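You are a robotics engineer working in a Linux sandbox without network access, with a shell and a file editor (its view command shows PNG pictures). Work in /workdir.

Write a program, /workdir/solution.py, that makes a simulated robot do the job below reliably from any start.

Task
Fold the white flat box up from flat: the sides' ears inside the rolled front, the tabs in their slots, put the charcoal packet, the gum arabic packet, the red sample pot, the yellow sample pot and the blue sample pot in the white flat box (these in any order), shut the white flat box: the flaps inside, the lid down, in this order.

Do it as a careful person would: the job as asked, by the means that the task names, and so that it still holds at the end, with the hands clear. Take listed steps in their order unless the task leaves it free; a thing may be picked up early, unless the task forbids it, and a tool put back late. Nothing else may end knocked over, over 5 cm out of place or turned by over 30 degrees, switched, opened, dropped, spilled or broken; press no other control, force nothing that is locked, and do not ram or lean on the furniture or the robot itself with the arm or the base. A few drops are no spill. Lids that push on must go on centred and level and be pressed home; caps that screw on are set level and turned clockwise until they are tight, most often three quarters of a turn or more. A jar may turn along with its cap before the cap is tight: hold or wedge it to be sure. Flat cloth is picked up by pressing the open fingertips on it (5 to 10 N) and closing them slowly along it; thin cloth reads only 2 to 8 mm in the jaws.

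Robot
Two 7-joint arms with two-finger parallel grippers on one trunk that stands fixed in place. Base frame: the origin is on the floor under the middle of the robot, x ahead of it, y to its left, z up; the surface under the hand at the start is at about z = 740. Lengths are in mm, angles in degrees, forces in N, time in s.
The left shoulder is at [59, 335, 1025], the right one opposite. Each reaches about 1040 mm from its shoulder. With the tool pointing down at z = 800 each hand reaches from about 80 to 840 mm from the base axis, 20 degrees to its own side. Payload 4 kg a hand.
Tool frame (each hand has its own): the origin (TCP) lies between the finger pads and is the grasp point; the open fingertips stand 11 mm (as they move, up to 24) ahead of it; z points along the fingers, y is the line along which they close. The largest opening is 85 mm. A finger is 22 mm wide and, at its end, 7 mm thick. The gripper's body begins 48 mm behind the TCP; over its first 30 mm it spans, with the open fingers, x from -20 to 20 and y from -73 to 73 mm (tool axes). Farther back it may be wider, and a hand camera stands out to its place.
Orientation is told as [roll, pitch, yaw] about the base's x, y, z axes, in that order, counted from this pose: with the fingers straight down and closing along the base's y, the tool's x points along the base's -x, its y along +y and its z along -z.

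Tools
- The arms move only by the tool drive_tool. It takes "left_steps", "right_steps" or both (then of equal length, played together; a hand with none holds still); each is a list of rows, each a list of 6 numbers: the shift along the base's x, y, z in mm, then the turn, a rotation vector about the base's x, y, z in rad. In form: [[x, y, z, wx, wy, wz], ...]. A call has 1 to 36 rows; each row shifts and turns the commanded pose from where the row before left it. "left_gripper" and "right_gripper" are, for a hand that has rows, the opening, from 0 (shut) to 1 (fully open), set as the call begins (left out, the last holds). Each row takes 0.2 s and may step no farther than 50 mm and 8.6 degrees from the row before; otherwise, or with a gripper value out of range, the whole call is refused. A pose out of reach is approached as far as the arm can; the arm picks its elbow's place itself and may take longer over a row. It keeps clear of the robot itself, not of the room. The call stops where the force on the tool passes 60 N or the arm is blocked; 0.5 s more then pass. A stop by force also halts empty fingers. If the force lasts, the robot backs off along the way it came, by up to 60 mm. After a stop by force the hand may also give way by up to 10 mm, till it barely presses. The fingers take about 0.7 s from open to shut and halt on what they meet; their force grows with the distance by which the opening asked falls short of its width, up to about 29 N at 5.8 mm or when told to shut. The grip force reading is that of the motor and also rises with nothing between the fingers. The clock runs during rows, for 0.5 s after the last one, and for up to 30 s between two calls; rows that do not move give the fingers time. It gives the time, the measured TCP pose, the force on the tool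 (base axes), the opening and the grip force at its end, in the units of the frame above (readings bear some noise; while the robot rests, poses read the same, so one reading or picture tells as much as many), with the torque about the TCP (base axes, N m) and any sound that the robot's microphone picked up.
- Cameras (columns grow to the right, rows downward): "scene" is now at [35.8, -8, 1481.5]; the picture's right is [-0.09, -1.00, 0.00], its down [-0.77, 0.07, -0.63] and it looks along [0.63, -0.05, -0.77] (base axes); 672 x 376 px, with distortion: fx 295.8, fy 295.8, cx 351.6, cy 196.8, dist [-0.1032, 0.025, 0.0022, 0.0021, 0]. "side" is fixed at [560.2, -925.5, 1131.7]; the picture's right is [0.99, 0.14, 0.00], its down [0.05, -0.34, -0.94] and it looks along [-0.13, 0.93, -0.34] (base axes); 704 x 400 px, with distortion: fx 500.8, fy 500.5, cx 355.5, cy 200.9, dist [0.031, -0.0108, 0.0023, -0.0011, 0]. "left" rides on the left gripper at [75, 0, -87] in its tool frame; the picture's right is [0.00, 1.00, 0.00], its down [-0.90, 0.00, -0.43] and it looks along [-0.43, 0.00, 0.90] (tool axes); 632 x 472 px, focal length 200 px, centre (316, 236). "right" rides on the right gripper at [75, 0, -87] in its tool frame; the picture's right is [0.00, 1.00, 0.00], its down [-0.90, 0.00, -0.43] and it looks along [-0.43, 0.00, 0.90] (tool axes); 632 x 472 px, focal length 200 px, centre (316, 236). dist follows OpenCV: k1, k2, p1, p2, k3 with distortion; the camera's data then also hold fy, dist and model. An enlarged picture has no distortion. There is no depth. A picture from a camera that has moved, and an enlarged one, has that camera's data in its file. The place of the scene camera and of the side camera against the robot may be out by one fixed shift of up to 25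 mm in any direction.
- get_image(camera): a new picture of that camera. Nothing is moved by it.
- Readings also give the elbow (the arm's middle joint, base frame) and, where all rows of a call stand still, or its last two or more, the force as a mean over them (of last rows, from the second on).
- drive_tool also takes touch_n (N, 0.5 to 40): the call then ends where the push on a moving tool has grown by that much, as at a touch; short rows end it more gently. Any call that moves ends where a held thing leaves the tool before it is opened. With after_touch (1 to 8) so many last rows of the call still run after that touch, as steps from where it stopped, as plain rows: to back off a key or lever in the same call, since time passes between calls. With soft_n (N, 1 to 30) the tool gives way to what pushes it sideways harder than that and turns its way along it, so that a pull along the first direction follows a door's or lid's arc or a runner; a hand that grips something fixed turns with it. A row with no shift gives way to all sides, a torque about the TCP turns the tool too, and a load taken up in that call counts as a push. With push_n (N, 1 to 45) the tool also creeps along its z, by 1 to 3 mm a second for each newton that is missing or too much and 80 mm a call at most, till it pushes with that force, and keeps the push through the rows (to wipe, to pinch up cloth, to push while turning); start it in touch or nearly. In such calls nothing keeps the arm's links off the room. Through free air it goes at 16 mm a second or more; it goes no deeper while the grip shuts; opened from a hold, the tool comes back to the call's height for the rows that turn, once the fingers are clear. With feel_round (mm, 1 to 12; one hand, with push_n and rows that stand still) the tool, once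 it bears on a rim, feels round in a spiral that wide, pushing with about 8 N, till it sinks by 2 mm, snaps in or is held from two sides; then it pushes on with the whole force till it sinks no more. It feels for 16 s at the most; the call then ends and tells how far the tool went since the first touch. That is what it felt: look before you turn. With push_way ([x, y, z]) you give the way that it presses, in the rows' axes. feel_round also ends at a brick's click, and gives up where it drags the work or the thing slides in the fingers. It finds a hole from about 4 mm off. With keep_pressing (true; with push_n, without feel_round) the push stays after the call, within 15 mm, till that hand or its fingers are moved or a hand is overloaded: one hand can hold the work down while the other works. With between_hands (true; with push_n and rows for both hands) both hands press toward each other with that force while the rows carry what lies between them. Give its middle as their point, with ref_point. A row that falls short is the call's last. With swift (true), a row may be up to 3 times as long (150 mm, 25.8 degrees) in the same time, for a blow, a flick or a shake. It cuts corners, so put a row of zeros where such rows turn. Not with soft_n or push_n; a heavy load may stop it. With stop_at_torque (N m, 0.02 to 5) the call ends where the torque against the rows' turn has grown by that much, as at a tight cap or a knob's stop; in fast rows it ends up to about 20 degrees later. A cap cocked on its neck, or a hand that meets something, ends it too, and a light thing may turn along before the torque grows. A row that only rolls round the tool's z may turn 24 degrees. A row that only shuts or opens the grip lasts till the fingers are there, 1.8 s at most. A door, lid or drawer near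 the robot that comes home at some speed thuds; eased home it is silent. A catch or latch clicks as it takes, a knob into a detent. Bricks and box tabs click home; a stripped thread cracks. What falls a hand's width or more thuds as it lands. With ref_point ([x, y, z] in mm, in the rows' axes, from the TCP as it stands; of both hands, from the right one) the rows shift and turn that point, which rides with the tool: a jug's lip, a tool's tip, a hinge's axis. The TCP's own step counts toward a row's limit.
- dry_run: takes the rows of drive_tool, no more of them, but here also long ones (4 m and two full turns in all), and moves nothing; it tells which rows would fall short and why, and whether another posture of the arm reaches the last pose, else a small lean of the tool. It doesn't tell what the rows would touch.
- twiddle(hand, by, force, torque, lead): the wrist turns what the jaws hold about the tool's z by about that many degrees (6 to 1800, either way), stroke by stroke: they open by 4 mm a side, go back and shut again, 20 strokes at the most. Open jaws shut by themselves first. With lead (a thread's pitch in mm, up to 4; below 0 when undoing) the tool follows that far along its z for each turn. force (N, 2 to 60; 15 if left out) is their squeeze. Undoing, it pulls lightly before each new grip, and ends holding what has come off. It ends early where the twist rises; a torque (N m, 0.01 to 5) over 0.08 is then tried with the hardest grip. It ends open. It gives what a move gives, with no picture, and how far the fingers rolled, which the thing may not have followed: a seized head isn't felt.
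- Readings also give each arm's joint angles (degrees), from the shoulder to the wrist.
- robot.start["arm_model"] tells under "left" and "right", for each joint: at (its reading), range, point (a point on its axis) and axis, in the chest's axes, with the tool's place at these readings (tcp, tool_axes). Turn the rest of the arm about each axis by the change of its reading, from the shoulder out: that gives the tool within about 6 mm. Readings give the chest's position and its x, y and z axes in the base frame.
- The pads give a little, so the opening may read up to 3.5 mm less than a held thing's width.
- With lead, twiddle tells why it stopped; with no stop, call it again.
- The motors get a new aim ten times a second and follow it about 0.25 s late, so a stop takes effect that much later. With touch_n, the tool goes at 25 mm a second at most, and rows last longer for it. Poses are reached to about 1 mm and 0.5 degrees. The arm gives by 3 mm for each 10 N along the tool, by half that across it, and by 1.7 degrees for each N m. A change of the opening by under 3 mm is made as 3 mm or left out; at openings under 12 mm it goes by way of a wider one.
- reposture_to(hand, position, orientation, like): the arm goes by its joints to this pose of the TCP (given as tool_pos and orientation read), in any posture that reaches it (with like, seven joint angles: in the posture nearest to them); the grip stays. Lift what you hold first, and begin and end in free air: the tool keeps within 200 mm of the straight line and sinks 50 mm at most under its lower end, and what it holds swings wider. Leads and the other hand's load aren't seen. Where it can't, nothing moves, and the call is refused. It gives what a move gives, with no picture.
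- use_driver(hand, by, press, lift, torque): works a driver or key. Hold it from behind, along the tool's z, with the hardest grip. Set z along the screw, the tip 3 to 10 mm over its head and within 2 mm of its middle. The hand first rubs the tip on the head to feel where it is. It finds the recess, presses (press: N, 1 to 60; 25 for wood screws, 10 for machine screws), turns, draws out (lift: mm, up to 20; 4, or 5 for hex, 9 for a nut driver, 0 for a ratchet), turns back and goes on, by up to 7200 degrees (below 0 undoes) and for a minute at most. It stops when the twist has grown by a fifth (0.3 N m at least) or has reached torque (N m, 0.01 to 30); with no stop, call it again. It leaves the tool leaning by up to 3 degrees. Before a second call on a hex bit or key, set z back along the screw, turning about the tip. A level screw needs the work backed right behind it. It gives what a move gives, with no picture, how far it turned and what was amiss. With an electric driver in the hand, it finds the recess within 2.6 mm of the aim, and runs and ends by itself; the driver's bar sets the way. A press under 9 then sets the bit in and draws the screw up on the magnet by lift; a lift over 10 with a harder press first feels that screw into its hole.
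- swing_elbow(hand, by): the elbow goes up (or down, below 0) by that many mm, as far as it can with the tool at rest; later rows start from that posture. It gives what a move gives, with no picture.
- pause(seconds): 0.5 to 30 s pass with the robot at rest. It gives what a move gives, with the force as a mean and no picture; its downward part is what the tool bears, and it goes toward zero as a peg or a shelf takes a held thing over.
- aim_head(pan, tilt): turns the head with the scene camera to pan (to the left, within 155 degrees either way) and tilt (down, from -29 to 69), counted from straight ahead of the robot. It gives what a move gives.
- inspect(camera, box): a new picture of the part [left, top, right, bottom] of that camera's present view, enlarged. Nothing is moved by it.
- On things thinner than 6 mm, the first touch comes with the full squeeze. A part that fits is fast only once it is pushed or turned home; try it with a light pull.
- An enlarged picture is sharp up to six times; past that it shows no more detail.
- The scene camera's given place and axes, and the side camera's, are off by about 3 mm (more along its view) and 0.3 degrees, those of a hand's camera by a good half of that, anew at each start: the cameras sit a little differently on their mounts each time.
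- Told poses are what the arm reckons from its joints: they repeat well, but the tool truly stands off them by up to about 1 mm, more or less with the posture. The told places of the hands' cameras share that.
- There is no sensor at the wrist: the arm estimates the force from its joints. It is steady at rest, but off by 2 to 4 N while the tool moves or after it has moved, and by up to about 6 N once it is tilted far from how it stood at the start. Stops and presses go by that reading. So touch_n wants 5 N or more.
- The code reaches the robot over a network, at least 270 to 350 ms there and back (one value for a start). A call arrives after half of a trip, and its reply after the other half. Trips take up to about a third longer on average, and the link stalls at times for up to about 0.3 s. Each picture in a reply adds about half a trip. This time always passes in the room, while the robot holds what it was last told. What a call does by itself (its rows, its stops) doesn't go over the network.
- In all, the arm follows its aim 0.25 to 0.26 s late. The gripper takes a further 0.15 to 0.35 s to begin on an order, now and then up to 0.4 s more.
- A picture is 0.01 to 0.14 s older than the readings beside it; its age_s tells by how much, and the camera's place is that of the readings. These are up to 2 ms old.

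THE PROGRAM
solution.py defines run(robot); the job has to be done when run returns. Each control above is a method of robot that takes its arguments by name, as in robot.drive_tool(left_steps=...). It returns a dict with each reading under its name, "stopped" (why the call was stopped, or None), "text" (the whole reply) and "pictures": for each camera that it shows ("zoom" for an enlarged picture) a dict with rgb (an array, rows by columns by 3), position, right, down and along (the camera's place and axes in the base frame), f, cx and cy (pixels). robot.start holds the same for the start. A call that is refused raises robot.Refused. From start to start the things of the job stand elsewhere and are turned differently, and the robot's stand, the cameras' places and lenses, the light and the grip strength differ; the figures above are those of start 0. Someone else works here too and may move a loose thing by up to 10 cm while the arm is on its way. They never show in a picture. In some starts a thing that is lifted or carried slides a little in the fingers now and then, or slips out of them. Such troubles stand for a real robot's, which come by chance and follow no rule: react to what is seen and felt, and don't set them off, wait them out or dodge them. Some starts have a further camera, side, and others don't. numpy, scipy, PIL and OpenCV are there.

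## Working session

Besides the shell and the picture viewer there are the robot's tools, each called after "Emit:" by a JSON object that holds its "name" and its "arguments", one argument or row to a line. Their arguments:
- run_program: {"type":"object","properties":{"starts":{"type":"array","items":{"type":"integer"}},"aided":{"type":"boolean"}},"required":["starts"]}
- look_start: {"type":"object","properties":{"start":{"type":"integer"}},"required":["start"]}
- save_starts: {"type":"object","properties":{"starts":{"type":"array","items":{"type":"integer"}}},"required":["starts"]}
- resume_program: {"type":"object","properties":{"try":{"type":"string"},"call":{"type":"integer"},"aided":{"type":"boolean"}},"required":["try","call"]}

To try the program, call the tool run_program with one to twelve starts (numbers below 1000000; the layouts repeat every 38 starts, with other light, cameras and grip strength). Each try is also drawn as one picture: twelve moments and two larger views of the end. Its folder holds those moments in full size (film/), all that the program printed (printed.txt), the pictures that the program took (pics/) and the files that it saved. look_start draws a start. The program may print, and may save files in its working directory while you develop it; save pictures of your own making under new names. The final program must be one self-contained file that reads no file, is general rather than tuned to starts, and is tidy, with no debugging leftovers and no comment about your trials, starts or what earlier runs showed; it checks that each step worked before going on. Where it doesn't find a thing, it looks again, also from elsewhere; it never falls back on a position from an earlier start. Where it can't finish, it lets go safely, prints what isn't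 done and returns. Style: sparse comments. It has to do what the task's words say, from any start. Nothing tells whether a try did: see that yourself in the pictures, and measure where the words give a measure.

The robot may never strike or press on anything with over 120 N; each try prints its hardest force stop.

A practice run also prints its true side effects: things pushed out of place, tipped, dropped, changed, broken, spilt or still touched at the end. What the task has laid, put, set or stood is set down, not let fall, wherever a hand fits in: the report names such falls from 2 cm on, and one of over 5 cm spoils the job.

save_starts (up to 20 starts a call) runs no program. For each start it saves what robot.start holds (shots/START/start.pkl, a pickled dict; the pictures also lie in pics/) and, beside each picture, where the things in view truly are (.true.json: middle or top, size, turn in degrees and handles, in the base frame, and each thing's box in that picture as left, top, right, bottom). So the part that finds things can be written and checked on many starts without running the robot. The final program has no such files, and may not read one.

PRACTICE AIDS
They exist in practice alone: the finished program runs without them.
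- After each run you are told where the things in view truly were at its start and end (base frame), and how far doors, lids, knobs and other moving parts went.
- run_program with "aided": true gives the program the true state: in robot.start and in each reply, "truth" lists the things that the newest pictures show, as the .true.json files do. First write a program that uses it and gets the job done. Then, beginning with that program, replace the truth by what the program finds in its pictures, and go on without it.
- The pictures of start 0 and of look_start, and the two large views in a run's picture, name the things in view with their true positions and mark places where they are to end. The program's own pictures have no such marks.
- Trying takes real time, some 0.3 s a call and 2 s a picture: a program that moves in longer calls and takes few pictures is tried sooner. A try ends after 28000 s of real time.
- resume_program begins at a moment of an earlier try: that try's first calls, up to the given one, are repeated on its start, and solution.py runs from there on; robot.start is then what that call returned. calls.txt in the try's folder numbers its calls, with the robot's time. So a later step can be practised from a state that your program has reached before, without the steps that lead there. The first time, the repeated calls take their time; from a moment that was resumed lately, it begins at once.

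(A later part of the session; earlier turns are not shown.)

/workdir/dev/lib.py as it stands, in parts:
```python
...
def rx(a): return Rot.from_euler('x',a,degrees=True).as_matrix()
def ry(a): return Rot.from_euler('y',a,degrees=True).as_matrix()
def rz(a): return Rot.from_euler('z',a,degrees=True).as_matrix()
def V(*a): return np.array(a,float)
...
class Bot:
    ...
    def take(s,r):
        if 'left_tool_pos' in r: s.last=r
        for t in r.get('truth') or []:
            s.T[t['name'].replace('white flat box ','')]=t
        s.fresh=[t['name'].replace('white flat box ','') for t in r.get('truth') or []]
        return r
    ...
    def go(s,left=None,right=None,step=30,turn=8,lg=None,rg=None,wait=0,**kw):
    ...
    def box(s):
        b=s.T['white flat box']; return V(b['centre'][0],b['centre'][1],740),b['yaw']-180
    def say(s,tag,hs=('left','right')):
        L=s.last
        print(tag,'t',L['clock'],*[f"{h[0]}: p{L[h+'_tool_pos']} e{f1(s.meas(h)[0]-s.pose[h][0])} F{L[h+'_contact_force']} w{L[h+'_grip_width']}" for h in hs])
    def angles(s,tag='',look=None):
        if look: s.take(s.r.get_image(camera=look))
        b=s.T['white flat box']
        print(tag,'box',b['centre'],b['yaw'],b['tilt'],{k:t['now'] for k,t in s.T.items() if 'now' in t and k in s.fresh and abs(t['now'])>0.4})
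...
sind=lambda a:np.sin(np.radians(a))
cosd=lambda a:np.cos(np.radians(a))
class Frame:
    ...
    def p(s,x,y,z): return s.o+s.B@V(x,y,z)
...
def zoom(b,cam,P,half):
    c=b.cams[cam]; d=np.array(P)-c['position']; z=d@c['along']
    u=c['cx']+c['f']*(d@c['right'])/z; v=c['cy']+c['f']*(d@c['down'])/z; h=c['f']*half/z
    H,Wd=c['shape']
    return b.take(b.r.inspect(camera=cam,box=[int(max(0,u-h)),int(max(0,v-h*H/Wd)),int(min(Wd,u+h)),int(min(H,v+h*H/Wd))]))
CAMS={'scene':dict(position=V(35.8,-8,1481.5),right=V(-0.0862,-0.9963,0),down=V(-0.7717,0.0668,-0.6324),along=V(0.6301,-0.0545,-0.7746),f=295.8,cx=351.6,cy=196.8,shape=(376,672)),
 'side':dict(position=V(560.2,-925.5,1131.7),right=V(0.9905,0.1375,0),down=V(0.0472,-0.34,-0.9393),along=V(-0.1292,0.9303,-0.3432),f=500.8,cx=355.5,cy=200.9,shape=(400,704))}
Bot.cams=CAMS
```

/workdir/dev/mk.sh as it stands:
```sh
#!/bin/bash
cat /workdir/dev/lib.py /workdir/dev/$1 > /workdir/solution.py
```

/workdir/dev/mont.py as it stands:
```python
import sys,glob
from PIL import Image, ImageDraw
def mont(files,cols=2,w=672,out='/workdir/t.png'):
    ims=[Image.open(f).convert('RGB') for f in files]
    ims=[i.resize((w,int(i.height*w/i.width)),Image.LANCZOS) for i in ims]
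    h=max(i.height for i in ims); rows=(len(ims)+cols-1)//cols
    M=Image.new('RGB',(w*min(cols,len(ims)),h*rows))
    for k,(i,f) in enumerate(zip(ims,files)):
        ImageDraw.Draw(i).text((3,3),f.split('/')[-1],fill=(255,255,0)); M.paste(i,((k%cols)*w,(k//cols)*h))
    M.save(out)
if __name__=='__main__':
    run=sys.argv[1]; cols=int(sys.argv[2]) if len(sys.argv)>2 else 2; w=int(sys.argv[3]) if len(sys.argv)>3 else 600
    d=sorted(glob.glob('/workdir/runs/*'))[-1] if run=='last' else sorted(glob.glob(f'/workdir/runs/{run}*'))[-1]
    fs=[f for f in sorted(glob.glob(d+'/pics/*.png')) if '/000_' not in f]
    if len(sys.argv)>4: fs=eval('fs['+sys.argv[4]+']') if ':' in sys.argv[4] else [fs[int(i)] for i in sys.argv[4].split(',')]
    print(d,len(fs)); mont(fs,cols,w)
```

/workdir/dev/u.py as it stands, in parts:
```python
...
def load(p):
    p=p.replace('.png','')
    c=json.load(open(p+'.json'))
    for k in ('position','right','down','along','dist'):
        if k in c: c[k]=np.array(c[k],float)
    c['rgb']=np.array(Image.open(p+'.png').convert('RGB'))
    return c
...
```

Emit:
{"name": "run_program", "arguments": {
  "starts": [0],
  "aided": true
}}

```text
start 0: the program ran to its end; ended at 65 s after 38 calls; force stops 1, the hardest at 60 N; side effects: set box is still touched; picture: runs/008_start0/film.png
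truly, at the start (base frame, mm): white flat box middle [619.0, -5.0, 741.0], turned 179.0 degrees; charcoal packet middle [639.0, -393.0, 757.0], turned -88.0 degrees; white flat box inside top [619.0, -6.0, 743.0], turned 179.0 degrees; gum arabic packet middle [534.0, -397.0, 758.0], turned -88.0 degrees; sample pot middle [728.0, 302.0, 763.0], turned -82.0 degrees; sample pot middle [649.0, 291.0, 763.0], turned -82.0 degrees; sample pot middle [570.0, 280.0, 763.0], turned -82.0 degrees; white flat box right lid wing middle [510.0, -204.0, 741.0], turned to 0.0 degrees (shut 90.0, open 0.0); white flat box right front ear middle [507.0, 101.0, 741.0], turned to -0.0 degrees (shut 90.0, open 0.0); white flat box inner wall middle [622.0, 155.0, 741.0], turned to -0.0 degrees (shut 90.0, open 0.0); white flat box wall top middle [622.0, 126.0, 741.0], turned to -0.0 degrees (shut 90.0, open 0.0); white flat box front wall middle [621.0, 98.0, 741.0], turned to -0.0 degrees (shut 90.0, open 0.0); white flat box lid middle [614.0, -204.0, 741.0], turned to 0.0 degrees (shut 90.0, open 0.0); white flat box right back ear middle [502.0, -104.0, 741.0], turned to 0.0 degrees (shut 90.0, open 0.0); white flat box lid flap middle [611.0, -296.0, 741.0], turned to 0.0 degrees (shut 90.0, open 0.0); white flat box right side middle [504.0, -2.0, 741.0], turned to 0.0 degrees (shut 90.0, open 0.0)
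truly, at the end (base frame, mm): white flat box middle [642.0, -5.0, 741.0], turned -177.0 degrees; charcoal packet middle [639.0, -393.0, 757.0], turned -88.0 degrees; white flat box inside top [643.0, -7.0, 743.0], turned -177.0 degrees; gum arabic packet middle [534.0, -397.0, 758.0], turned -88.0 degrees; sample pot middle [728.0, 302.0, 763.0], turned -82.0 degrees; sample pot middle [649.0, 291.0, 763.0], turned -82.0 degrees; sample pot middle [570.0, 280.0, 763.0], turned -82.0 degrees; white flat box front wall middle [637.0, 97.0, 742.0], turned to 0.1 degrees (shut 90.0, open 0.0); white flat box wall top middle [636.0, 126.0, 742.0], turned to -0.0 degrees (shut 90.0, open 0.0); white flat box inner wall middle [635.0, 154.0, 742.0], turned to -0.0 degrees (shut 90.0, open 0.0); white flat box right front ear middle [523.0, 91.0, 742.0], turned to 0.0 degrees (shut 90.0, open 0.0); white flat box right side middle [528.0, -11.0, 742.0], turned to 1.7 degrees (shut 90.0, open 0.0); white flat box left front ear middle [752.0, 103.0, 742.0], turned to 0.2 degrees (shut 90.0, open 0.0); white flat box left side middle [757.0, 0.0, 742.0], turned to 0.3 degrees (shut 90.0, open 0.0); white flat box back wall middle [647.0, -108.0, 742.0], turned to 0.0 degrees (shut 90.0, open 0.0); white flat box lid middle [652.0, -204.0, 742.0], turned to -0.0 degrees (shut 90.0, open 0.0)
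truly, parts that move: white flat box right lid wing turns from 90 (shut) to 0 (open) degrees: 0 at the start, 0 to 0 on the way, 0 at the end; white flat box right front ear turns from 90 (shut) to 0 (open) degrees: -0 at the start, -0 to 0.1 on the way, 0 at the end; white flat box inner wall turns from 90 (shut) to 0 (open) degrees: -0 at the start, -0 to -0 on the way, -0 at the end; white flat box wall top turns from 90 (shut) to 0 (open) degrees: -0 at the start, -0 to -0 on the way, -0 at the end; white flat box front wall turns from 90 (shut) to 0 (open) degrees: -0 at the start, -0 to 0.7 on the way, 0.1 at the end; white flat box lid turns from 90 (shut) to 0 (open) degrees: 0 at the start, 0 to 0 on the way, -0 at the end; white flat box right back ear turns from 90 (shut) to 0 (open) degrees: 0 at the start, 0 to 0.5 on the way, 0.5 at the end; white flat box lid flap turns from 90 (shut) to 0 (open) degrees: 0 at the start, 0 to 0 on the way, 0 at the end
[0.4, -0.4, 1.4] w0.0
13 box [642.0, -5.0, 741.0] -177.0 0 {'right side': 1.7, 'left back ear': 0.5}
   ! right hand out of reach, approached as far as the arm can: row 1 (row 1: joint 4 at its end (1 is at the shoulder); short by 25.0 mm and 1.0 degrees)
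   ! right hand out of reach, approached as far as the arm can: row 3 (row 3: joint 4 at its end (1 is at the shoulder); short by 6.0 mm and 1.0 degrees)
edge t 50.2 l: p[631.9, 51.4, 765.2] e[11.8, -0.4, 1.4] F[-1.2, -0.4, 4.1] w0.0 r: p[731.2, -19.4, 814.8] e[0.0, 0.0, 0.0] F[-0.2, 0.6, 1.2] w0.0
   ! right hand out of reach, approached as far as the arm can: row 1 (row 1: joint 4 at its end (1 is at the shoulder); short by 17.0 mm and 1.0 degrees)
lift t 51.3 l: p[632.0, 51.4, 765.2] e[11.9, -0.4, 1.4] F[-1.4, -0.3, 4.1] w0.0 r: p[732.4, -19.8, 812.3] e[0.0, 0.0, 0.0] F[-0.1, -0.4, 1.1] w0.0
16 box [642.0, -5.0, 741.0] -177.0 0 {'right side': 1.7, 'left back ear': 0.5}
   ! right hand out of reach, approached as far as the arm can: row 1 (row 1: joint 4 at its end (1 is at the shoulder); short by 27.0 mm and 1.0 degrees)
released box [642.0, -5.0, 741.0] -177.0 0 {'right side': 1.7, 'left back ear': 0.5}
   ! right hand out of reach, approached as far as the arm can: row 1 (row 1: joint 4 at its end (1 is at the shoulder); short by 9.0 mm and 0.0 degrees)
fold t 53.6 l: p[632.0, 51.4, 765.2] e[11.9, -0.4, 1.4] F[-1.3, -0.3, 4.1] w0.0 r: p[734.5, -20.0, 811.1] e[0.0, 0.0, 0.0] F[-0.2, 1.1, -0.5] w0.0
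fold box [642.0, -5.0, 741.0] -177.0 0 {'right side': 1.7, 'left back ear': 0.5}
press t 56.2 l: p[632.0, 51.4, 765.2] e[11.9, -0.4, 1.4] F[-1.4, -0.3, 4.2] w0.0 r: p[705.2, -17.0, 776.3] e[0.5, -0.3, 0.5] F[0.8, 1.3, -0.7] w0.0
press box [642.0, -5.0, 741.0] -177.0 0 {'right side': 1.7, 'left back ear': 0.5}
press t 57.6 l: p[632.0, 51.4, 765.2] e[11.9, -0.4, 1.4] F[-1.3, -0.4, 4.2] w0.0 r: p[705.4, -16.9, 769.7] e[0.7, -0.2, -0.1] F[0.9, -0.1, 0.7] w0.0
press box [642.0, -5.0, 741.0] -177.0 0 {'right side': 1.7}
press t 58.9 l: p[632.0, 51.4, 765.2] e[11.9, -0.4, 1.4] F[-1.2, -0.3, 4.1] w0.0 r: p[705.2, -16.8, 766.8] e[0.5, -0.1, 2.0] F[-0.9, 0.4, 2.7] w0.0
press box [642.0, -5.0, 741.0] -177.0 0 {'right side': 1.7}
   ! right hand out of reach, approached as far as the arm can: row 4 (row 4: joint 4 at its end (1 is at the shoulder); short by 5.0 mm and 0.0 degrees)
released box [642.0, -5.0, 741.0] -177.0 0 {'right side': 1.7}
end box [642.0, -5.0, 741.0] -177.0 0 {'right side': 1.7}
142.22755670547485
```

```bash
cd /workdir; python3 dev/mont.py last
```

```text
/workdir/runs/008_start0 4
```

View /workdir/t.png

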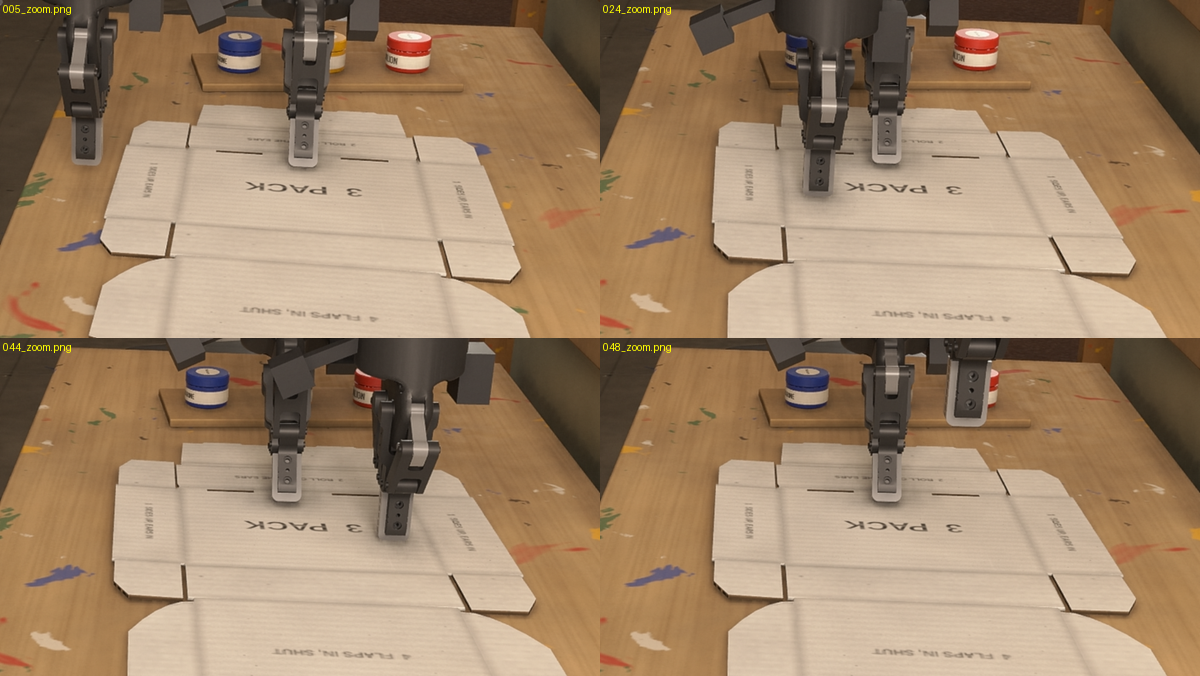

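```bash
cd /workdir; head -24 runs/008_start0/printed.txt | cut -c1-220
```

```text
hold t 6.5 l: p[620.1, 51.8, 763.8] e[0.0, 0.0, 0.0] F[-12.9, 8.4, 40.4] w0.0 r: p[457.7, -16.3, 784.3] e[-1.1, 0.9, 0.5] F[1.7, 0.4, 0.1] w0.0
edge t 11.5 l: p[623.1, 51.0, 763.8] e[3.0, -0.8, 0.0] F[-7.8, 5.4, 38.1] w0.0 r: p[470.9, -17.9, 764.3] e[-6.9, -0.4, 0.2] F[-10.7, -1.5, 2.8] w0.0
lift t 13.3 l: p[624.1, 50.7, 763.7] e[4.0, -1.1, -0.1] F[-6.2, 4.4, 37.8] w0.0 r: p[498.2, -17.9, 804.7] e[-0.1, -0.0, 0.8] F[0.2, 0.7, -1.0] w0.0
10 box [623.0, -6.0, 741.0] 179.0 0 {}
edge t 17.1 l: p[626.1, 50.7, 763.9] e[6.0, -1.1, 0.1] F[-4.0, 4.3, 38.2] w0.0 r: p[475.2, -18.5, 764.3] e[-9.6, 0.1, 0.2] F[-17.5, -1.9, 4.9] w0.0
lift t 18.8 l: p[627.9, 50.9, 763.8] e[7.8, -0.9, 0.0] F[-2.2, 3.0, 38.2] w0.0 r: p[503.9, -18.5, 803.5] e[0.1, 0.4, 0.9] F[0.4, 0.2, -0.5] w0.0
13 box [629.0, -6.0, 741.0] 180.0 0 {}
edge t 23.0 l: p[629.8, 51.3, 764.0] e[9.7, -0.5, 0.2] F[0.3, 3.5, 38.4] w0.0 r: p[480.6, -21.4, 763.9] e[0.0, 0.0, 0.0] F[-22.8, -6.0, 6.2] w0.0
   stopped: stopped in row 2 (left hand): the force on the tool passed its limit at 60 N (the readings
lift t 24.1 l: p[630.8, 49.5, 767.0] e[10.7, -2.3, 3.2] F[-1.0, -1.9, 6.3] w8.1 r: p[483.0, -21.3, 763.9] e[0.0, 0.0, 0.0] F[-0.1, 0.3, 3.4] w0.0
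16 box [642.0, -4.0, 741.0] -177.0 0 {'right back ear': 0.5, 'right side': 1.7}
released box [642.0, -5.0, 741.0] -177.0 0 {'right back ear': 0.5, 'right side': 1.7}
fold t 31.2 l: p[631.9, 51.4, 765.3] e[11.8, -0.4, 1.5] F[-1.3, -0.4, 4.2] w0.0 r: p[573.2, -23.6, 783.8] e[-1.9, -0.1, -0.4] F[-0.1, -0.1, -0.4] w0.0
fold box [642.0, -5.0, 741.0] -177.0 0 {'right back ear': 0.5, 'right side': 1.8}
press t 32.7 l: p[631.9, 51.4, 765.2] e[11.8, -0.4, 1.4] F[-1.5, -0.5, 4.4] w0.0 r: p[578.9, -23.2, 775.7] e[-2.0, 0.0, -0.1] F[0.6, 0.6, -0.5] w0.0
press box [642.0, -5.0, 741.0] -177.0 0 {'right back ear': 0.5, 'right side': 1.8}
press t 34.0 l: p[631.9, 51.4, 765.2] e[11.8, -0.4, 1.4] F[-1.5, -0.4, 4.2] w0.0 r: p[579.2, -22.8, 769.7] e[-1.7, 0.4, -0.1] F[-0.6, 0.6, 0.8] w0.0
press box [642.0, -5.0, 741.0] -177.0 0 {'right back ear': 0.5, 'right side': 1.8}
press t 35.3 l: p[631.9, 51.4, 765.3] e[11.8, -0.4, 1.5] F[-1.4, -0.3, 4.3] w0.0 r: p[579.3, -23.0, 766.5] e[-1.6, 0.2, 1.7] F[0.6, 1.5, 3.2] w0.0
press box [642.0, -5.0, 741.0] -177.0 0 {'right back ear': 0.5, 'right side': 1.8}
released box [642.0, -5.0, 741.0] -177.0 0 {'right back ear': 0.5, 'right side': 1.7}
   ! right hand out of reach, approached as far as the arm can: row 8 (row 8: joint 4 at its end (1 is at the shoulder); short by 30.0 mm and 0.0 degrees)
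   ! right hand out of reach, approached as far as the arm can: row 3 (row 3: joint 4 at its end (1 is at the shoulder); short by 5.0 mm and 0.0 degrees)
edge t 42.9 l: p[631.9, 51.4, 765.2] e[11.8, -0.4, 1.4] F[-1.3, -0.5, 4.3] w0.0 r: p[719.1, -17.5, 832.6] e[0.0, 0.0, 0.0] F[-1.5, 1.0, 0.8] w0.0
```

```bash
cd /workdir; cat > dev/e6.py <<'E'
import time
def run(robot):
    t0=time.time()
    b=Bot(robot)
    F=Frame(*b.box())
    HL=rx(-30)@rz(90)
    b.go(left=F.at(20,55,60,HL),right=F.at(-160,-15,60,rz(-90)),lg=0,rg=0)
    b.go(left=F.at(20,55,8,HL))
    b.go(left=F.at(20,55,6,HL),wait=6,push_n=30,push_way=[0,0,-1],keep_pressing=True); b.say('hold')
    zoom(b,'side',F.p(0,0,30),220)
    L=51
    for g,lean,pre,tilt in ((0,0,6,0),(0,0,10,0),(0,-6,10,0),(0,6,10,0),(0,0,10,20),(.6,6,6,0),(.6,6,10,0),(.6,15,6,0),(.6,25,6,0)):
        F=Frame(*b.box())
        M=rx(tilt)@ry(-lean)@rz(-90)
        if g>0 and b.last['right_grip_width']<5:
            b.go(right=F.at(-160,-15,30,M),rg=g,wait=4)
            b.go(right=F.at(-160,-15,0,rz(-90),ahead=30))
            b.go(right=F.at(-160,-15,0,rz(-90),ahead=10),touch_n=6,step=2); b.say('touch open')
            AH=b.last['right_tool_pos'][2]-740
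        w=b.last['right_grip_width']
        off,ah=((0,5.5),23.8) if g==0 else ((0,-w/2),AH)
        z0=0.2+(8*sind(max(lean,0))*(g==0)+4*sind(lean)*(g>0))+8*sind(tilt)
        at=lambda r,z:F.at(-89-r,-15,z0+z,M,off=off,ahead=ah)
        b.go(right=[at(62,15),at(56,0)])
        b.go(right=at(L-pre,0),step=4); b.say('edge',['right']); z1=b.last['right_tool_pos'][2]
        b.go(right=at(L-pre-.5,9),step=3)
        a=b.T['right side']['now']; dz=b.last['right_tool_pos'][2]-z1; fx=b.last['right_contact_force']
        b.take(robot.pause(seconds=1.5))
        print('==',(g,lean,pre,tilt),'finger rose %.1f edge %.1f then %.1f'%(dz,51*sind(a),51*sind(b.T['right side']['now'])),fx,b.T['white flat box']['centre'])
        if (g,lean,pre) in ((0,0,6),(.6,15,6)): zoom(b,'side',F.p(-140,-15,10),50)
        b.go(right=at(62,15))
    print(time.time()-t0)
E
dev/mk.sh e6.py
```

```text
(no output)
```

Emit:
{"name": "run_program", "arguments": {
  "starts": [0],
  "aided": true
}}

```text
start 0: the program ran to its end; ended at 92 s after 54 calls; force stops 0; side effects: set box is still touched; picture: runs/009_start0/film.png
truly, at the start (base frame, mm): white flat box middle [619.0, -5.0, 741.0], turned 179.0 degrees; charcoal packet middle [639.0, -393.0, 757.0], turned -88.0 degrees; white flat box inside top [619.0, -6.0, 743.0], turned 179.0 degrees; gum arabic packet middle [534.0, -397.0, 758.0], turned -88.0 degrees; sample pot middle [728.0, 302.0, 763.0], turned -82.0 degrees; sample pot middle [649.0, 291.0, 763.0], turned -82.0 degrees; sample pot middle [570.0, 280.0, 763.0], turned -82.0 degrees; white flat box right lid wing middle [510.0, -204.0, 741.0], turned to 0.0 degrees (shut 90.0, open 0.0); white flat box right front ear middle [507.0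, 101.0, 741.0], turned to -0.0 degrees (shut 90.0, open 0.0); white flat box inner wall middle [622.0, 155.0, 741.0], turned to -0.0 degrees (shut 90.0, open 0.0); white flat box wall top middle [622.0, 126.0, 741.0], turned to -0.0 degrees (shut 90.0, open 0.0); white flat box front wall middle [621.0, 98.0, 741.0], turned to -0.0 degrees (shut 90.0, open 0.0); white flat box lid middle [614.0, -204.0, 741.0], turned to 0.0 degrees (shut 90.0, open 0.0); white flat box right back ear middle [502.0, -104.0, 741.0], turned to 0.0 degrees (shut 90.0, open 0.0); white flat box lid flap middle [611.0, -296.0, 741.0], turned to 0.0 degrees (shut 90.0, open 0.0); white flat box right side middle [504.0, -2.0, 741.0], turned to 0.0 degrees (shut 90.0, open 0.0)
truly, at the end (base frame, mm): white flat box middle [628.0, -7.0, 741.0], turned -180.0 degrees; charcoal packet middle [639.0, -393.0, 757.0], turned -88.0 degrees; white flat box inside top [628.0, -9.0, 743.0], turned -180.0 degrees; gum arabic packet middle [534.0, -397.0, 758.0], turned -88.0 degrees; sample pot middle [728.0, 302.0, 763.0], turned -82.0 degrees; sample pot middle [649.0, 291.0, 763.0], turned -82.0 degrees; sample pot middle [570.0, 280.0, 763.0], turned -82.0 degrees; white flat box front wall middle [628.0, 95.0, 742.0], turned to 0.1 degrees (shut 90.0, open 0.0); white flat box right side middle [513.0, -8.0, 741.0], turned to 0.0 degrees (shut 90.0, open 0.0); white flat box wall top middle [627.0, 124.0, 742.0], turned to -0.0 degrees (shut 90.0, open 0.0); white flat box inner wall middle [627.0, 152.0, 742.0], turned to -0.0 degrees (shut 90.0, open 0.0); white flat box right back ear middle [514.0, -110.0, 742.0], turned to 0.1 degrees (shut 90.0, open 0.0); white flat box left front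 ear middle [742.0, 96.0, 742.0], turned to 0.0 degrees (shut 90.0, open 0.0); white flat box left side middle [743.0, -7.0, 742.0], turned to 0.0 degrees (shut 90.0, open 0.0); white flat box right front ear middle [513.0, 95.0, 742.0], turned to 0.1 degrees (shut 90.0, open 0.0); white flat box back wall middle [629.0, -110.0, 741.0], turned to 0.0 degrees (shut 90.0, open 0.0)
truly, parts that move: white flat box right lid wing turns from 90 (shut) to 0 (open) degrees: 0 at the start, 0 to 0 on the way, 0 at the end; white flat box right front ear turns from 90 (shut) to 0 (open) degrees: -0 at the start, -0 to 0.1 on the way, 0.1 at the end; white flat box inner wall turns from 90 (shut) to 0 (open) degrees: -0 at the start, -0 to -0 on the way, -0 at the end; white flat box wall top turns from 90 (shut) to 0 (open) degrees: -0 at the start, -0 to -0 on the way, -0 at the end; white flat box front wall turns from 90 (shut) to 0 (open) degrees: -0 at the start, -0 to 0.1 on the way, 0.1 at the end; white flat box lid turns from 90 (shut) to 0 (open) degrees: 0 at the start, 0 to 0 on the way, 0 at the end; white flat box right back ear turns from 90 (shut) to 0 (open) degrees: 0 at the start, 0 to 0.1 on the way, 0.1 at the end; white flat box lid flap turns from 90 (shut) to 0 (open) degrees: 0 at the start, 0 to 0 on the way, 0 at the end
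hold t 6.8 l: p[640.5, 61.2, 768.5] e[0.0, 0.0, 0.0] F[-11.6, 6.0, 30.2] w0.0 r: p[457.5, -17.0, 823.8] e[-1.3, 0.2, 0.0] F[0.1, -0.3, 1.1] w0.0
edge t 10.4 r: p[475.0, -18.3, 764.1] e[-4.3, -0.7, 0.1] F[-4.7, -1.0, 2.4] w0.0
== (0, 0, 6, 0) finger rose 6.2 edge 6.1 then 0.2 [-2.6, -0.3, -1.5] [622.0, -6.0, 741.0]
edge t 19.1 r: p[478.6, -19.4, 764.1] e[-7.7, -0.8, 0.1] F[-10.9, -2.4, 2.9] w0.0
== (0, 0, 10, 0) finger rose 5.9 edge 6.3 then 6.3 [-8.1, 0.0, -3.1] [625.0, -7.0, 741.0]
edge t 27.3 r: p[482.4, -20.1, 764.2] e[-9.4, -0.4, -0.2] F[-11.6, -1.9, 3.2] w0.0
== (0, -6, 10, 0) finger rose 5.5 edge 5.9 then 6.0 [-9.2, -0.3, -2.6] [626.0, -7.0, 741.0]
edge t 35.7 r: p[486.7, -21.1, 766.5] e[-2.3, 0.9, 2.4] F[-2.6, 1.4, 6.1] w0.0
== (0, 6, 10, 0) finger rose 5.4 edge 0.0 then 0.0 [0.2, 0.8, -0.4] [627.0, -7.0, 741.0]
edge t 44.6 r: p[482.2, -29.8, 766.1] e[-9.3, 0.3, 0.8] F[-12.4, -2.0, 7.0] w0.0
== (0, 0, 10, 20) finger rose 4.2 edge 4.1 then 4.2 [-7.9, -2.3, -1.6] [628.0, -7.0, 741.0]
   stopped: stopped in row 6 (right hand): the force on the tool changed by as much as was asked; the 
touch open t 56.1 l: p[647.4, 59.4, 768.7] e[6.9, -1.8, 0.2] F[-0.2, 1.0, 29.4] w0.0 r: p[467.8, -22.5, 763.4] e[0.0, 0.0, 0.0] F[-0.3, 0.1, 1.0] w50.7
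edge t 59.2 r: p[516.1, -21.7, 766.3] e[-0.7, 0.3, -0.2] F[-0.8, 1.3, 0.7] w51.3
== (0.6, 6, 6, 0) finger rose 9.1 edge 0.0 then 0.0 [-0.4, 0.2, -1.2] [628.0, -7.0, 741.0]
edge t 67.5 r: p[520.5, -21.8, 766.2] e[-0.3, 0.2, -0.3] F[-1.3, 0.7, 2.2] w51.3
== (0.6, 6, 10, 0) finger rose 9.2 edge 0.0 then 0.0 [0.7, 0.1, -1.9] [628.0, -7.0, 741.0]
edge t 76.6 r: p[511.5, -21.0, 770.1] e[-0.9, 1.0, -0.3] F[-2.0, 0.4, 1.9] w51.3
== (0.6, 15, 6, 0) finger rose 8.8 edge 0.0 then 0.0 [0.7, 0.9, 0.4] [628.0, -7.0, 741.0]
edge t 86.8 r: p[505.5, -21.8, 773.3] e[-1.6, 0.2, -0.5] F[-1.7, 0.6, 3.3] w51.3
== (0.6, 25, 6, 0) finger rose 7.9 edge 0.0 then 0.0 [-1.0, 2.1, -1.6] [628.0, -7.0, 741.0]
148.81997990608215
```

```bash
cd /workdir; python3 dev/mont.py last; grep -E '==|hold|touch|stopped|!' $(ls -d runs/* | tail -1)/printed.txt | cut -c1-200
```

```text
/workdir/runs/009_start0 3
hold t 6.8 l: p[640.5, 61.2, 768.5] e[0.0, 0.0, 0.0] F[-11.6, 6.0, 30.2] w0.0 r: p[457.5, -17.0, 823.8] e[-1.3, 0.2, 0.0] F[0.1, -0.3, 1.1] w0.0
== (0, 0, 6, 0) finger rose 6.2 edge 6.1 then 0.2 [-2.6, -0.3, -1.5] [622.0, -6.0, 741.0]
== (0, 0, 10, 0) finger rose 5.9 edge 6.3 then 6.3 [-8.1, 0.0, -3.1] [625.0, -7.0, 741.0]
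== (0, -6, 10, 0) finger rose 5.5 edge 5.9 then 6.0 [-9.2, -0.3, -2.6] [626.0, -7.0, 741.0]
== (0, 6, 10, 0) finger rose 5.4 edge 0.0 then 0.0 [0.2, 0.8, -0.4] [627.0, -7.0, 741.0]
== (0, 0, 10, 20) finger rose 4.2 edge 4.1 then 4.2 [-7.9, -2.3, -1.6] [628.0, -7.0, 741.0]
   stopped: stopped in row 6 (right hand): the force on the tool changed by as much as was asked; the 
touch open t 56.1 l: p[647.4, 59.4, 768.7] e[6.9, -1.8, 0.2] F[-0.2, 1.0, 29.4] w0.0 r: p[467.8, -22.5, 763.4] e[0.0, 0.0, 0.0] F[-0.3, 0.1, 1.0] w50.7
== (0.6, 6, 6, 0) finger rose 9.1 edge 0.0 then 0.0 [-0.4, 0.2, -1.2] [628.0, -7.0, 741.0]
== (0.6, 6, 10, 0) finger rose 9.2 edge 0.0 then 0.0 [0.7, 0.1, -1.9] [628.0, -7.0, 741.0]
== (0.6, 15, 6, 0) finger rose 8.8 edge 0.0 then 0.0 [0.7, 0.9, 0.4] [628.0, -7.0, 741.0]
== (0.6, 25, 6, 0) finger rose 7.9 edge 0.0 then 0.0 [-1.0, 2.1, -1.6] [628.0, -7.0, 741.0]
```

View /workdir/t.png

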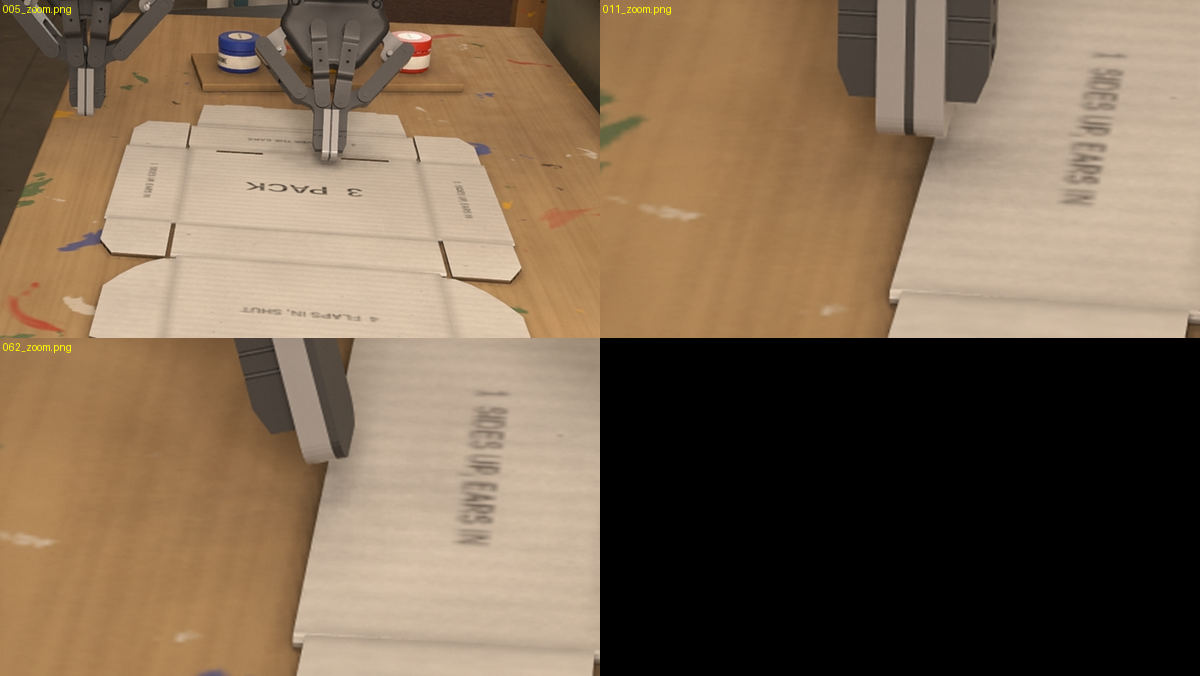

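```bash
cd /workdir; python3 - <<'E'
import pickle,re
d=pickle.load(open('shots/2/start.pkl','rb'))
s=open('dev/lib.py').read()
s=s[:s.index("CAMS={")]
s+="CAMS={"+",".join(f"'{c}':dict("+",".join(f"{k}=V{tuple(float(x) for x in d['pictures'][c][k])}" for k in ('position','right','down','along'))+f",f={d['pictures'][c]['f']},cx={d['pictures'][c]['cx']},cy={d['pictures'][c]['cy']},shape={d['pictures'][c]['rgb'].shape[:2]})" for c in ('scene','side'))+"}\nBot.cams=CAMS\n"
open('dev/lib.py','w').write(s)
print(s[s.index("CAMS={"):])
E
cat >> dev/lib.py <<'E'
def press(b,h,F,x,y,M,n=30):
    b.go(**{h:[F.at(x,y,70,M),F.at(x,y,8+9*abs((M@V(1,0,0))[2]),M)],h[0]+'g':0})
    b.go(**{h:b.pose[h]},wait=6,push_n=n,push_way=[0,0,-1],keep_pressing=True)
def hold(b,h,F,x,y,M,n=30,shift=(0,0)):
    z=3+8*abs((M@V(1,0,0))[2])
    b.go(**{h:[F.at(x,y,70,M),F.at(x,y,z+6,M)],h[0]+'g':0})
    b.go(**{h:F.at(x+shift[0],y+shift[1],z-n*.3,M)},step=5)
def fold_over(b,h,H,n,L,M,name,pre=13,upto=180):
    H=V(*H,0); n=V(*n,0)
    def mk():
        F=Frame(*b.box())
        return lambda r,z:F.at(*(H+n*r+V(0,0,z)),M)
    for k in range(3):
        at=mk()
        b.go(**{h:[at(L+22,75),at(L+22,20),at(L+12,0)]})
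        b.go(**{h:at(L+5.5-pre,0)},step=4); b.say('edge')
        b.go(**{h:[at(5.5+(L-pre)*cosd(a),(L-pre*.35)*sind(a)) for a in (12,24,36,48,60,70)]}); b.say('lift'); b.angles(name)
        if b.T[name]['now']>35: break
    b.go(**{h:[at(L*.8+5,L+6),at(L+25,L*.6),at(L+25,4)]}); b.angles('released')
    at=mk()
    r=L*.72
    way=[at(L*cosd(a)+16,max(4,L*sind(a)-22)) for a in (20,35,50,65,80)]+[at(r*cosd(a)+1.4*sind(a)+t,1.4+r*sind(a)-u) for a,t,u in ((95,16,8),(115,14,6),(135,9,2),(155,6,0))]
    b.go(**{h:way},step=12); b.say('fold'); b.angles('fold')
    for z in (8,3):
        b.go(**{h:at(-r+5,z)},step=6,wait=1); b.say('press'); b.angles('press')
    b.go(**{h:[at(r*cosd(a)+1.4*sind(a)+t,1.4+r*sind(a)) for a,t in ((150,6),(120,14),(90,18))]+[at(35,45),at(35,75)]},step=20); b.angles('released')
E
cat > dev/e7.py <<'E'
import time
def run(robot):
    t0=time.time()
    b=Bot(robot)
    F=Frame(*b.box())
    HL=rx(-30)@rz(90)
    b.go(left=F.at(0,55,80,HL),right=F.at(-160,-15,80,rz(-90)),lg=0,rg=0)
    hold(b,'left',F,0,55,HL,shift=(-6,0)); b.say('hold')
    zoom(b,'side',F.p(0,0,30),220)
    fold_over(b,'right',(-89,-15),(-1,0),51.3,rz(-90),'right side')
    b.go(right=F.at(0,-40,100,rz(-90)))
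    p,R=b.pose['left']; b.go(left=(p+F.B@V(8,0,0),R))
    zoom(b,'scene',F.p(0,0,30),260)
    b.T.setdefault('left side',{'now':0})
    fold_over(b,'right',(89,-15),(1,0),51.3,rz(-90),'left side')
    b.go(right=F.at(0,-200,150,rz(-90))); 
    zoom(b,'side',F.p(0,0,30),220); b.angles('end')
    print(time.time()-t0)
E
dev/mk.sh e7.py
```

```text
CAMS={'scene':dict(position=V(23.7, -14.0, 1469.4),right=V(-0.1724, -0.985, 0.0),down=V(-0.8428, 0.1476, -0.5175),along=V(0.5098, -0.0892, -0.8557),f=322.5,cx=351.6,cy=196.8,shape=(376, 672)),'side':dict(position=V(751.0, 773.8, 1096.9),right=V(-0.8633, 0.5047, 0.0),down=V(0.1455, 0.249, -0.9575),along=V(-0.4832, -0.8266, -0.2884),f=530.2,cx=355.5,cy=200.9,shape=(400, 704))}
Bot.cams=CAMS
```

Emit:
{"name": "run_program", "arguments": {
  "starts": [2],
  "aided": true
}}

```text
start 2: the program ran to its end; ended at 66 s after 34 calls; force stops 1, the hardest at 60 N; side effects: set box is still touched; picture: runs/010_start2/film.png
truly, at the start (base frame, mm): white flat box middle [531.0, -18.0, 741.0], turned 177.0 degrees; charcoal packet middle [529.0, -405.0, 757.0], turned -85.0 degrees; white flat box inside top [530.0, -19.0, 743.0], turned 177.0 degrees; gum arabic packet middle [424.0, -414.0, 758.0], turned -85.0 degrees; sample pot middle [581.0, 272.0, 763.0], turned -117.0 degrees; sample pot middle [509.0, 308.0, 763.0], turned -117.0 degrees; sample pot middle [438.0, 344.0, 763.0], turned -117.0 degrees; white flat box inner wall middle [538.0, 142.0, 741.0], turned to -0.0 degrees (shut 90.0, open 0.0); white flat box wall top middle [536.0, 113.0, 741.0], turned to -0.0 degrees (shut 90.0, open 0.0); jar board middle [509.0, 308.0, 744.0], turned -117.0 degrees; white flat box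 front wall middle [535.0, 84.0, 741.0], turned to -0.0 degrees (shut 90.0, open 0.0); white flat box right front ear middle [421.0, 90.0, 741.0], turned to -0.0 degrees (shut 90.0, open 0.0); white flat box right back ear middle [412.0, -114.0, 741.0], turned to 0.0 degrees (shut 90.0, open 0.0); white flat box right lid wing middle [418.0, -215.0, 741.0], turned to 0.0 degrees (shut 90.0, open 0.0); white flat box back wall middle [526.0, -120.0, 741.0], turned to -0.0 degrees (shut 90.0, open 0.0); white flat box left front ear middle [649.0, 80.0, 741.0], turned to -0.0 degrees (shut 90.0, open 0.0)
truly, at the end (base frame, mm): white flat box middle [446.0, 6.0, 741.0], turned 168.0 degrees; charcoal packet middle [529.0, -405.0, 757.0], turned -85.0 degrees; white flat box inside top [446.0, 4.0, 743.0], turned 168.0 degrees; gum arabic packet middle [424.0, -414.0, 758.0], turned -85.0 degrees; sample pot middle [581.0, 272.0, 763.0], turned -117.0 degrees; sample pot middle [509.0, 308.0, 763.0], turned -117.0 degrees; sample pot middle [438.0, 344.0, 763.0], turned -117.0 degrees; white flat box left front ear middle [577.0, 84.0, 751.0], turned to 0.0 degrees (shut 90.0, open 0.0); white flat box left side middle [557.0, -17.0, 751.0], turned to 22.6 degrees (shut 90.0, open 0.0); white flat box front wall middle [467.0, 106.0, 742.0], turned to 0.0 degrees (shut 90.0, open 0.0); white flat box wall top middle [473.0, 135.0, 742.0], turned to 0.1 degrees (shut 90.0, open 0.0); white flat box inner wall middle [478.0, 162.0, 742.0], turned to 0.0 degrees (shut 90.0, open 0.0); white flat box left back ear middle [536.0, -116.0, 751.0], turned to 0.0 degrees (shut 90.0, open 0.0); white flat box left lid wing middle [507.0, -213.0, 742.0], turned to 0.2 degrees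 (shut 90.0, open 0.0); white flat box back wall middle [426.0, -94.0, 742.0], turned to 0.0 degrees (shut 90.0, open 0.0); white flat box right front ear middle [355.0, 130.0, 743.0], turned to 0.0 degrees (shut 90.0, open 0.0)
truly, parts that move: white flat box inner wall turns from 90 (shut) to 0 (open) degrees: -0 at the start, -0 to -0 on the way, 0 at the end; white flat box wall top turns from 90 (shut) to 0 (open) degrees: -0 at the start, -0 to 0.1 on the way, 0.1 at the end; white flat box front wall turns from 90 (shut) to 0 (open) degrees: -0 at the start, -0 to 0.2 on the way, 0 at the end; white flat box right front ear turns from 90 (shut) to 0 (open) degrees: -0 at the start, -0 to -0 on the way, 0 at the end; white flat box right back ear turns from 90 (shut) to 0 (open) degrees: 0 at the start, 0 to 0 on the way, 0 at the end; white flat box right lid wing turns from 90 (shut) to 0 (open) degrees: 0 at the start, 0 to 0 on the way, 0 at the end; white flat box back wall turns from 90 (shut) to 0 (open) degrees: -0 at the start, -0 to -0 on the way, 0 at the end; white flat box left front ear turns from 90 (shut) to 0 (open) degrees: -0 at the start, -0 to 0.1 on the way, 0 at the end
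1.0] -177.0 0 {'right side': 2.1}
released box [546.0, -16.0, 741.0] -177.0 0 {'right side': 2.1}
fold t 30.3 l: p[535.5, 50.6, 768.6] e[7.0, 1.5, 10.0] F[4.7, -0.7, 15.9] w0.0 r: p[484.2, -35.1, 780.6] e[-0.6, -0.9, -0.2] F[0.6, 0.7, -0.5] w0.0
fold box [546.0, -16.0, 741.0] -177.0 0 {'right side': 2.1}
press t 31.7 l: p[535.4, 50.6, 768.6] e[6.9, 1.5, 10.0] F[4.7, -0.8, 15.9] w0.0 r: p[488.9, -34.9, 771.5] e[-0.9, -0.9, -0.3] F[0.4, -1.0, -0.3] w0.0
press box [546.0, -16.0, 741.0] -177.0 0 {'right side': 2.1}
press t 33.0 l: p[535.4, 50.6, 768.6] e[6.9, 1.5, 10.0] F[4.6, -0.6, 15.9] w0.0 r: p[489.0, -34.6, 767.1] e[-0.8, -0.6, 0.3] F[0.3, -0.6, -0.8] w0.0
press box [546.0, -16.0, 741.0] -177.0 0 {'right side': 2.1}
released box [546.0, -16.0, 741.0] -177.0 0 {'right side': 2.1}
edge t 43.6 l: p[534.9, 48.9, 768.3] e[-1.6, 0.2, 9.7] F[-6.2, 0.4, 20.0] w0.0 r: p[686.4, -29.9, 765.0] e[7.0, -5.9, 1.2] F[13.6, -1.9, -0.8] w0.0
lift t 45.6 l: p[534.6, 48.8, 768.2] e[-1.9, 0.1, 9.6] F[-6.3, 0.3, 19.8] w0.0 r: p[653.2, -25.3, 807.9] e[-1.0, 0.0, 0.2] F[0.5, 0.8, -0.7] w0.0
left side box [541.0, -18.0, 741.0] -179.0 0 {'right side': 2.1, 'left side': 10.8}
edge t 49.4 l: p[534.1, 49.1, 768.3] e[-2.4, 0.4, 9.7] F[-7.7, 1.4, 21.5] w0.0 r: p[683.1, -37.8, 769.4] e[0.0, 0.0, 0.0] F[14.4, -3.2, 2.3] w0.0
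lift t 51.4 l: p[535.8, 50.0, 768.4] e[-0.7, 1.3, 9.8] F[-6.3, 1.8, 20.2] w0.0 r: p[642.6, -27.4, 805.1] e[-6.2, 3.7, -2.6] F[6.6, -2.8, 3.7] w0.0
left side box [526.0, -15.0, 741.0] 177.0 0 {'right side': 2.3, 'left side': 74.2}
   stopped: stopped in row 5 (right hand): the force on the tool passed its limit at 60 N (the reading
released box [526.0, -15.0, 741.0] 177.0 0 {'right side': 2.3, 'left side': 35.3}
fold t 57.6 l: p[536.0, 50.3, 768.8] e[-0.5, 1.6, 10.2] F[-0.8, -0.6, 4.1] w0.0 r: p[588.9, -33.8, 781.5] e[1.7, -0.6, 0.7] F[3.0, -1.8, 1.7] w0.0
fold box [450.0, 1.0, 741.0] 170.0 0 {'left side': 23.7}
press t 59.1 l: p[536.0, 50.3, 768.8] e[-0.5, 1.6, 10.2] F[-0.8, -0.5, 3.8] w0.0 r: p[584.5, -34.3, 773.1] e[2.3, -1.3, 1.3] F[4.1, -0.8, 0.2] w0.0
press box [444.0, 7.0, 742.0] 168.0 0 {'left side': 13.3}
press t 60.3 l: p[535.8, 50.4, 768.8] e[-0.7, 1.7, 10.2] F[-0.8, -0.5, 3.9] w0.0 r: p[583.7, -34.5, 768.0] e[1.5, -1.5, 1.2] F[2.8, -1.5, 2.0] w0.0
press box [443.0, 8.0, 742.0] 167.0 0 {'left side': 7.7}
released box [446.0, 6.0, 741.0] 168.0 0 {'right side': 2.4, 'left side': 22.6}
end box [446.0, 6.0, 741.0] 168.0 0 {'left side': 22.6}
172.71456003189087
```

```bash
cd /workdir; python3 dev/mont.py last; head -22 $(ls -d runs/* | tail -1)/printed.txt | cut -c1-200
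```

```text
/workdir/runs/010_start2 3
hold t 6.3 l: p[531.9, 49.9, 768.3] e[3.4, 0.8, 9.7] F[0.8, -0.1, 18.5] w0.0 r: p[369.6, -25.0, 843.4] e[-0.8, -0.4, -0.4] F[1.3, 0.0, -0.1] w0.0
edge t 10.4 l: p[533.9, 50.2, 768.4] e[5.4, 1.1, 9.8] F[3.8, -1.1, 16.6] w0.0 r: p[389.4, -27.6, 764.1] e[-8.2, -1.6, 0.3] F[-10.3, -1.5, 3.7] w0.0
lift t 12.5 l: p[534.5, 50.1, 768.4] e[6.0, 1.0, 9.8] F[4.2, -1.4, 16.7] w0.0 r: p[422.5, -27.7, 808.6] e[-0.3, -0.4, 0.9] F[-0.5, -0.1, -1.1] w0.0
right side box [536.0, -17.0, 741.0] 179.0 0 {}
edge t 16.3 l: p[534.8, 50.4, 768.4] e[6.3, 1.3, 9.8] F[5.0, -1.1, 16.0] w0.0 r: p[394.4, -31.2, 764.1] e[-8.6, -1.5, 0.3] F[-11.2, -2.9, 5.3] w0.0
lift t 18.5 l: p[535.0, 50.5, 768.4] e[6.5, 1.4, 9.8] F[4.3, -0.4, 15.7] w0.0 r: p[427.6, -30.4, 807.8] e[-0.6, -0.3, 0.1] F[-0.1, 0.8, -0.8] w0.0
right side box [541.0, -17.0, 741.0] -179.0 0 {}
edge t 22.2 l: p[535.4, 50.7, 768.6] e[6.9, 1.6, 10.0] F[5.2, -0.7, 15.3] w0.0 r: p[400.2, -36.5, 764.1] e[-8.3, -2.2, 0.3] F[-11.9, -1.9, 3.4] w0.0
lift t 24.3 l: p[535.7, 50.7, 768.6] e[7.2, 1.6, 10.0] F[4.9, -0.4, 15.9] w0.0 r: p[433.1, -34.9, 807.8] e[-0.6, -1.0, 0.1] F[0.8, 0.0, -1.4] w0.0
right side box [546.0, -16.0, 741.0] -177.0 0 {'right side': 2.1}
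released box [546.0, -16.0, 741.0] -177.0 0 {'right side': 2.1}
fold t 30.3 l: p[535.5, 50.6, 768.6] e[7.0, 1.5, 10.0] F[4.7, -0.7, 15.9] w0.0 r: p[484.2, -35.1, 780.6] e[-0.6, -0.9, -0.2] F[0.6, 0.7, -0.5] w0.0
fold box [546.0, -16.0, 741.0] -177.0 0 {'right side': 2.1}
press t 31.7 l: p[535.4, 50.6, 768.6] e[6.9, 1.5, 10.0] F[4.7, -0.8, 15.9] w0.0 r: p[488.9, -34.9, 771.5] e[-0.9, -0.9, -0.3] F[0.4, -1.0, -0.3] w0.0
press box [546.0, -16.0, 741.0] -177.0 0 {'right side': 2.1}
press t 33.0 l: p[535.4, 50.6, 768.6] e[6.9, 1.5, 10.0] F[4.6, -0.6, 15.9] w0.0 r: p[489.0, -34.6, 767.1] e[-0.8, -0.6, 0.3] F[0.3, -0.6, -0.8] w0.0
press box [546.0, -16.0, 741.0] -177.0 0 {'right side': 2.1}
released box [546.0, -16.0, 741.0] -177.0 0 {'right side': 2.1}
edge t 43.6 l: p[534.9, 48.9, 768.3] e[-1.6, 0.2, 9.7] F[-6.2, 0.4, 20.0] w0.0 r: p[686.4, -29.9, 765.0] e[7.0, -5.9, 1.2] F[13.6, -1.9, -0.8] w0.0
lift t 45.6 l: p[534.6, 48.8, 768.2] e[-1.9, 0.1, 9.6] F[-6.3, 0.3, 19.8] w0.0 r: p[653.2, -25.3, 807.9] e[-1.0, 0.0, 0.2] F[0.5, 0.8, -0.7] w0.0
left side box [541.0, -18.0, 741.0] -179.0 0 {'right side': 2.1, 'left side': 10.8}
edge t 49.4 l: p[534.1, 49.1, 768.3] e[-2.4, 0.4, 9.7] F[-7.7, 1.4, 21.5] w0.0 r: p[683.1, -37.8, 769.4] e[0.0, 0.0, 0.0] F[14.4, -3.2, 2.3] w0.0
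```

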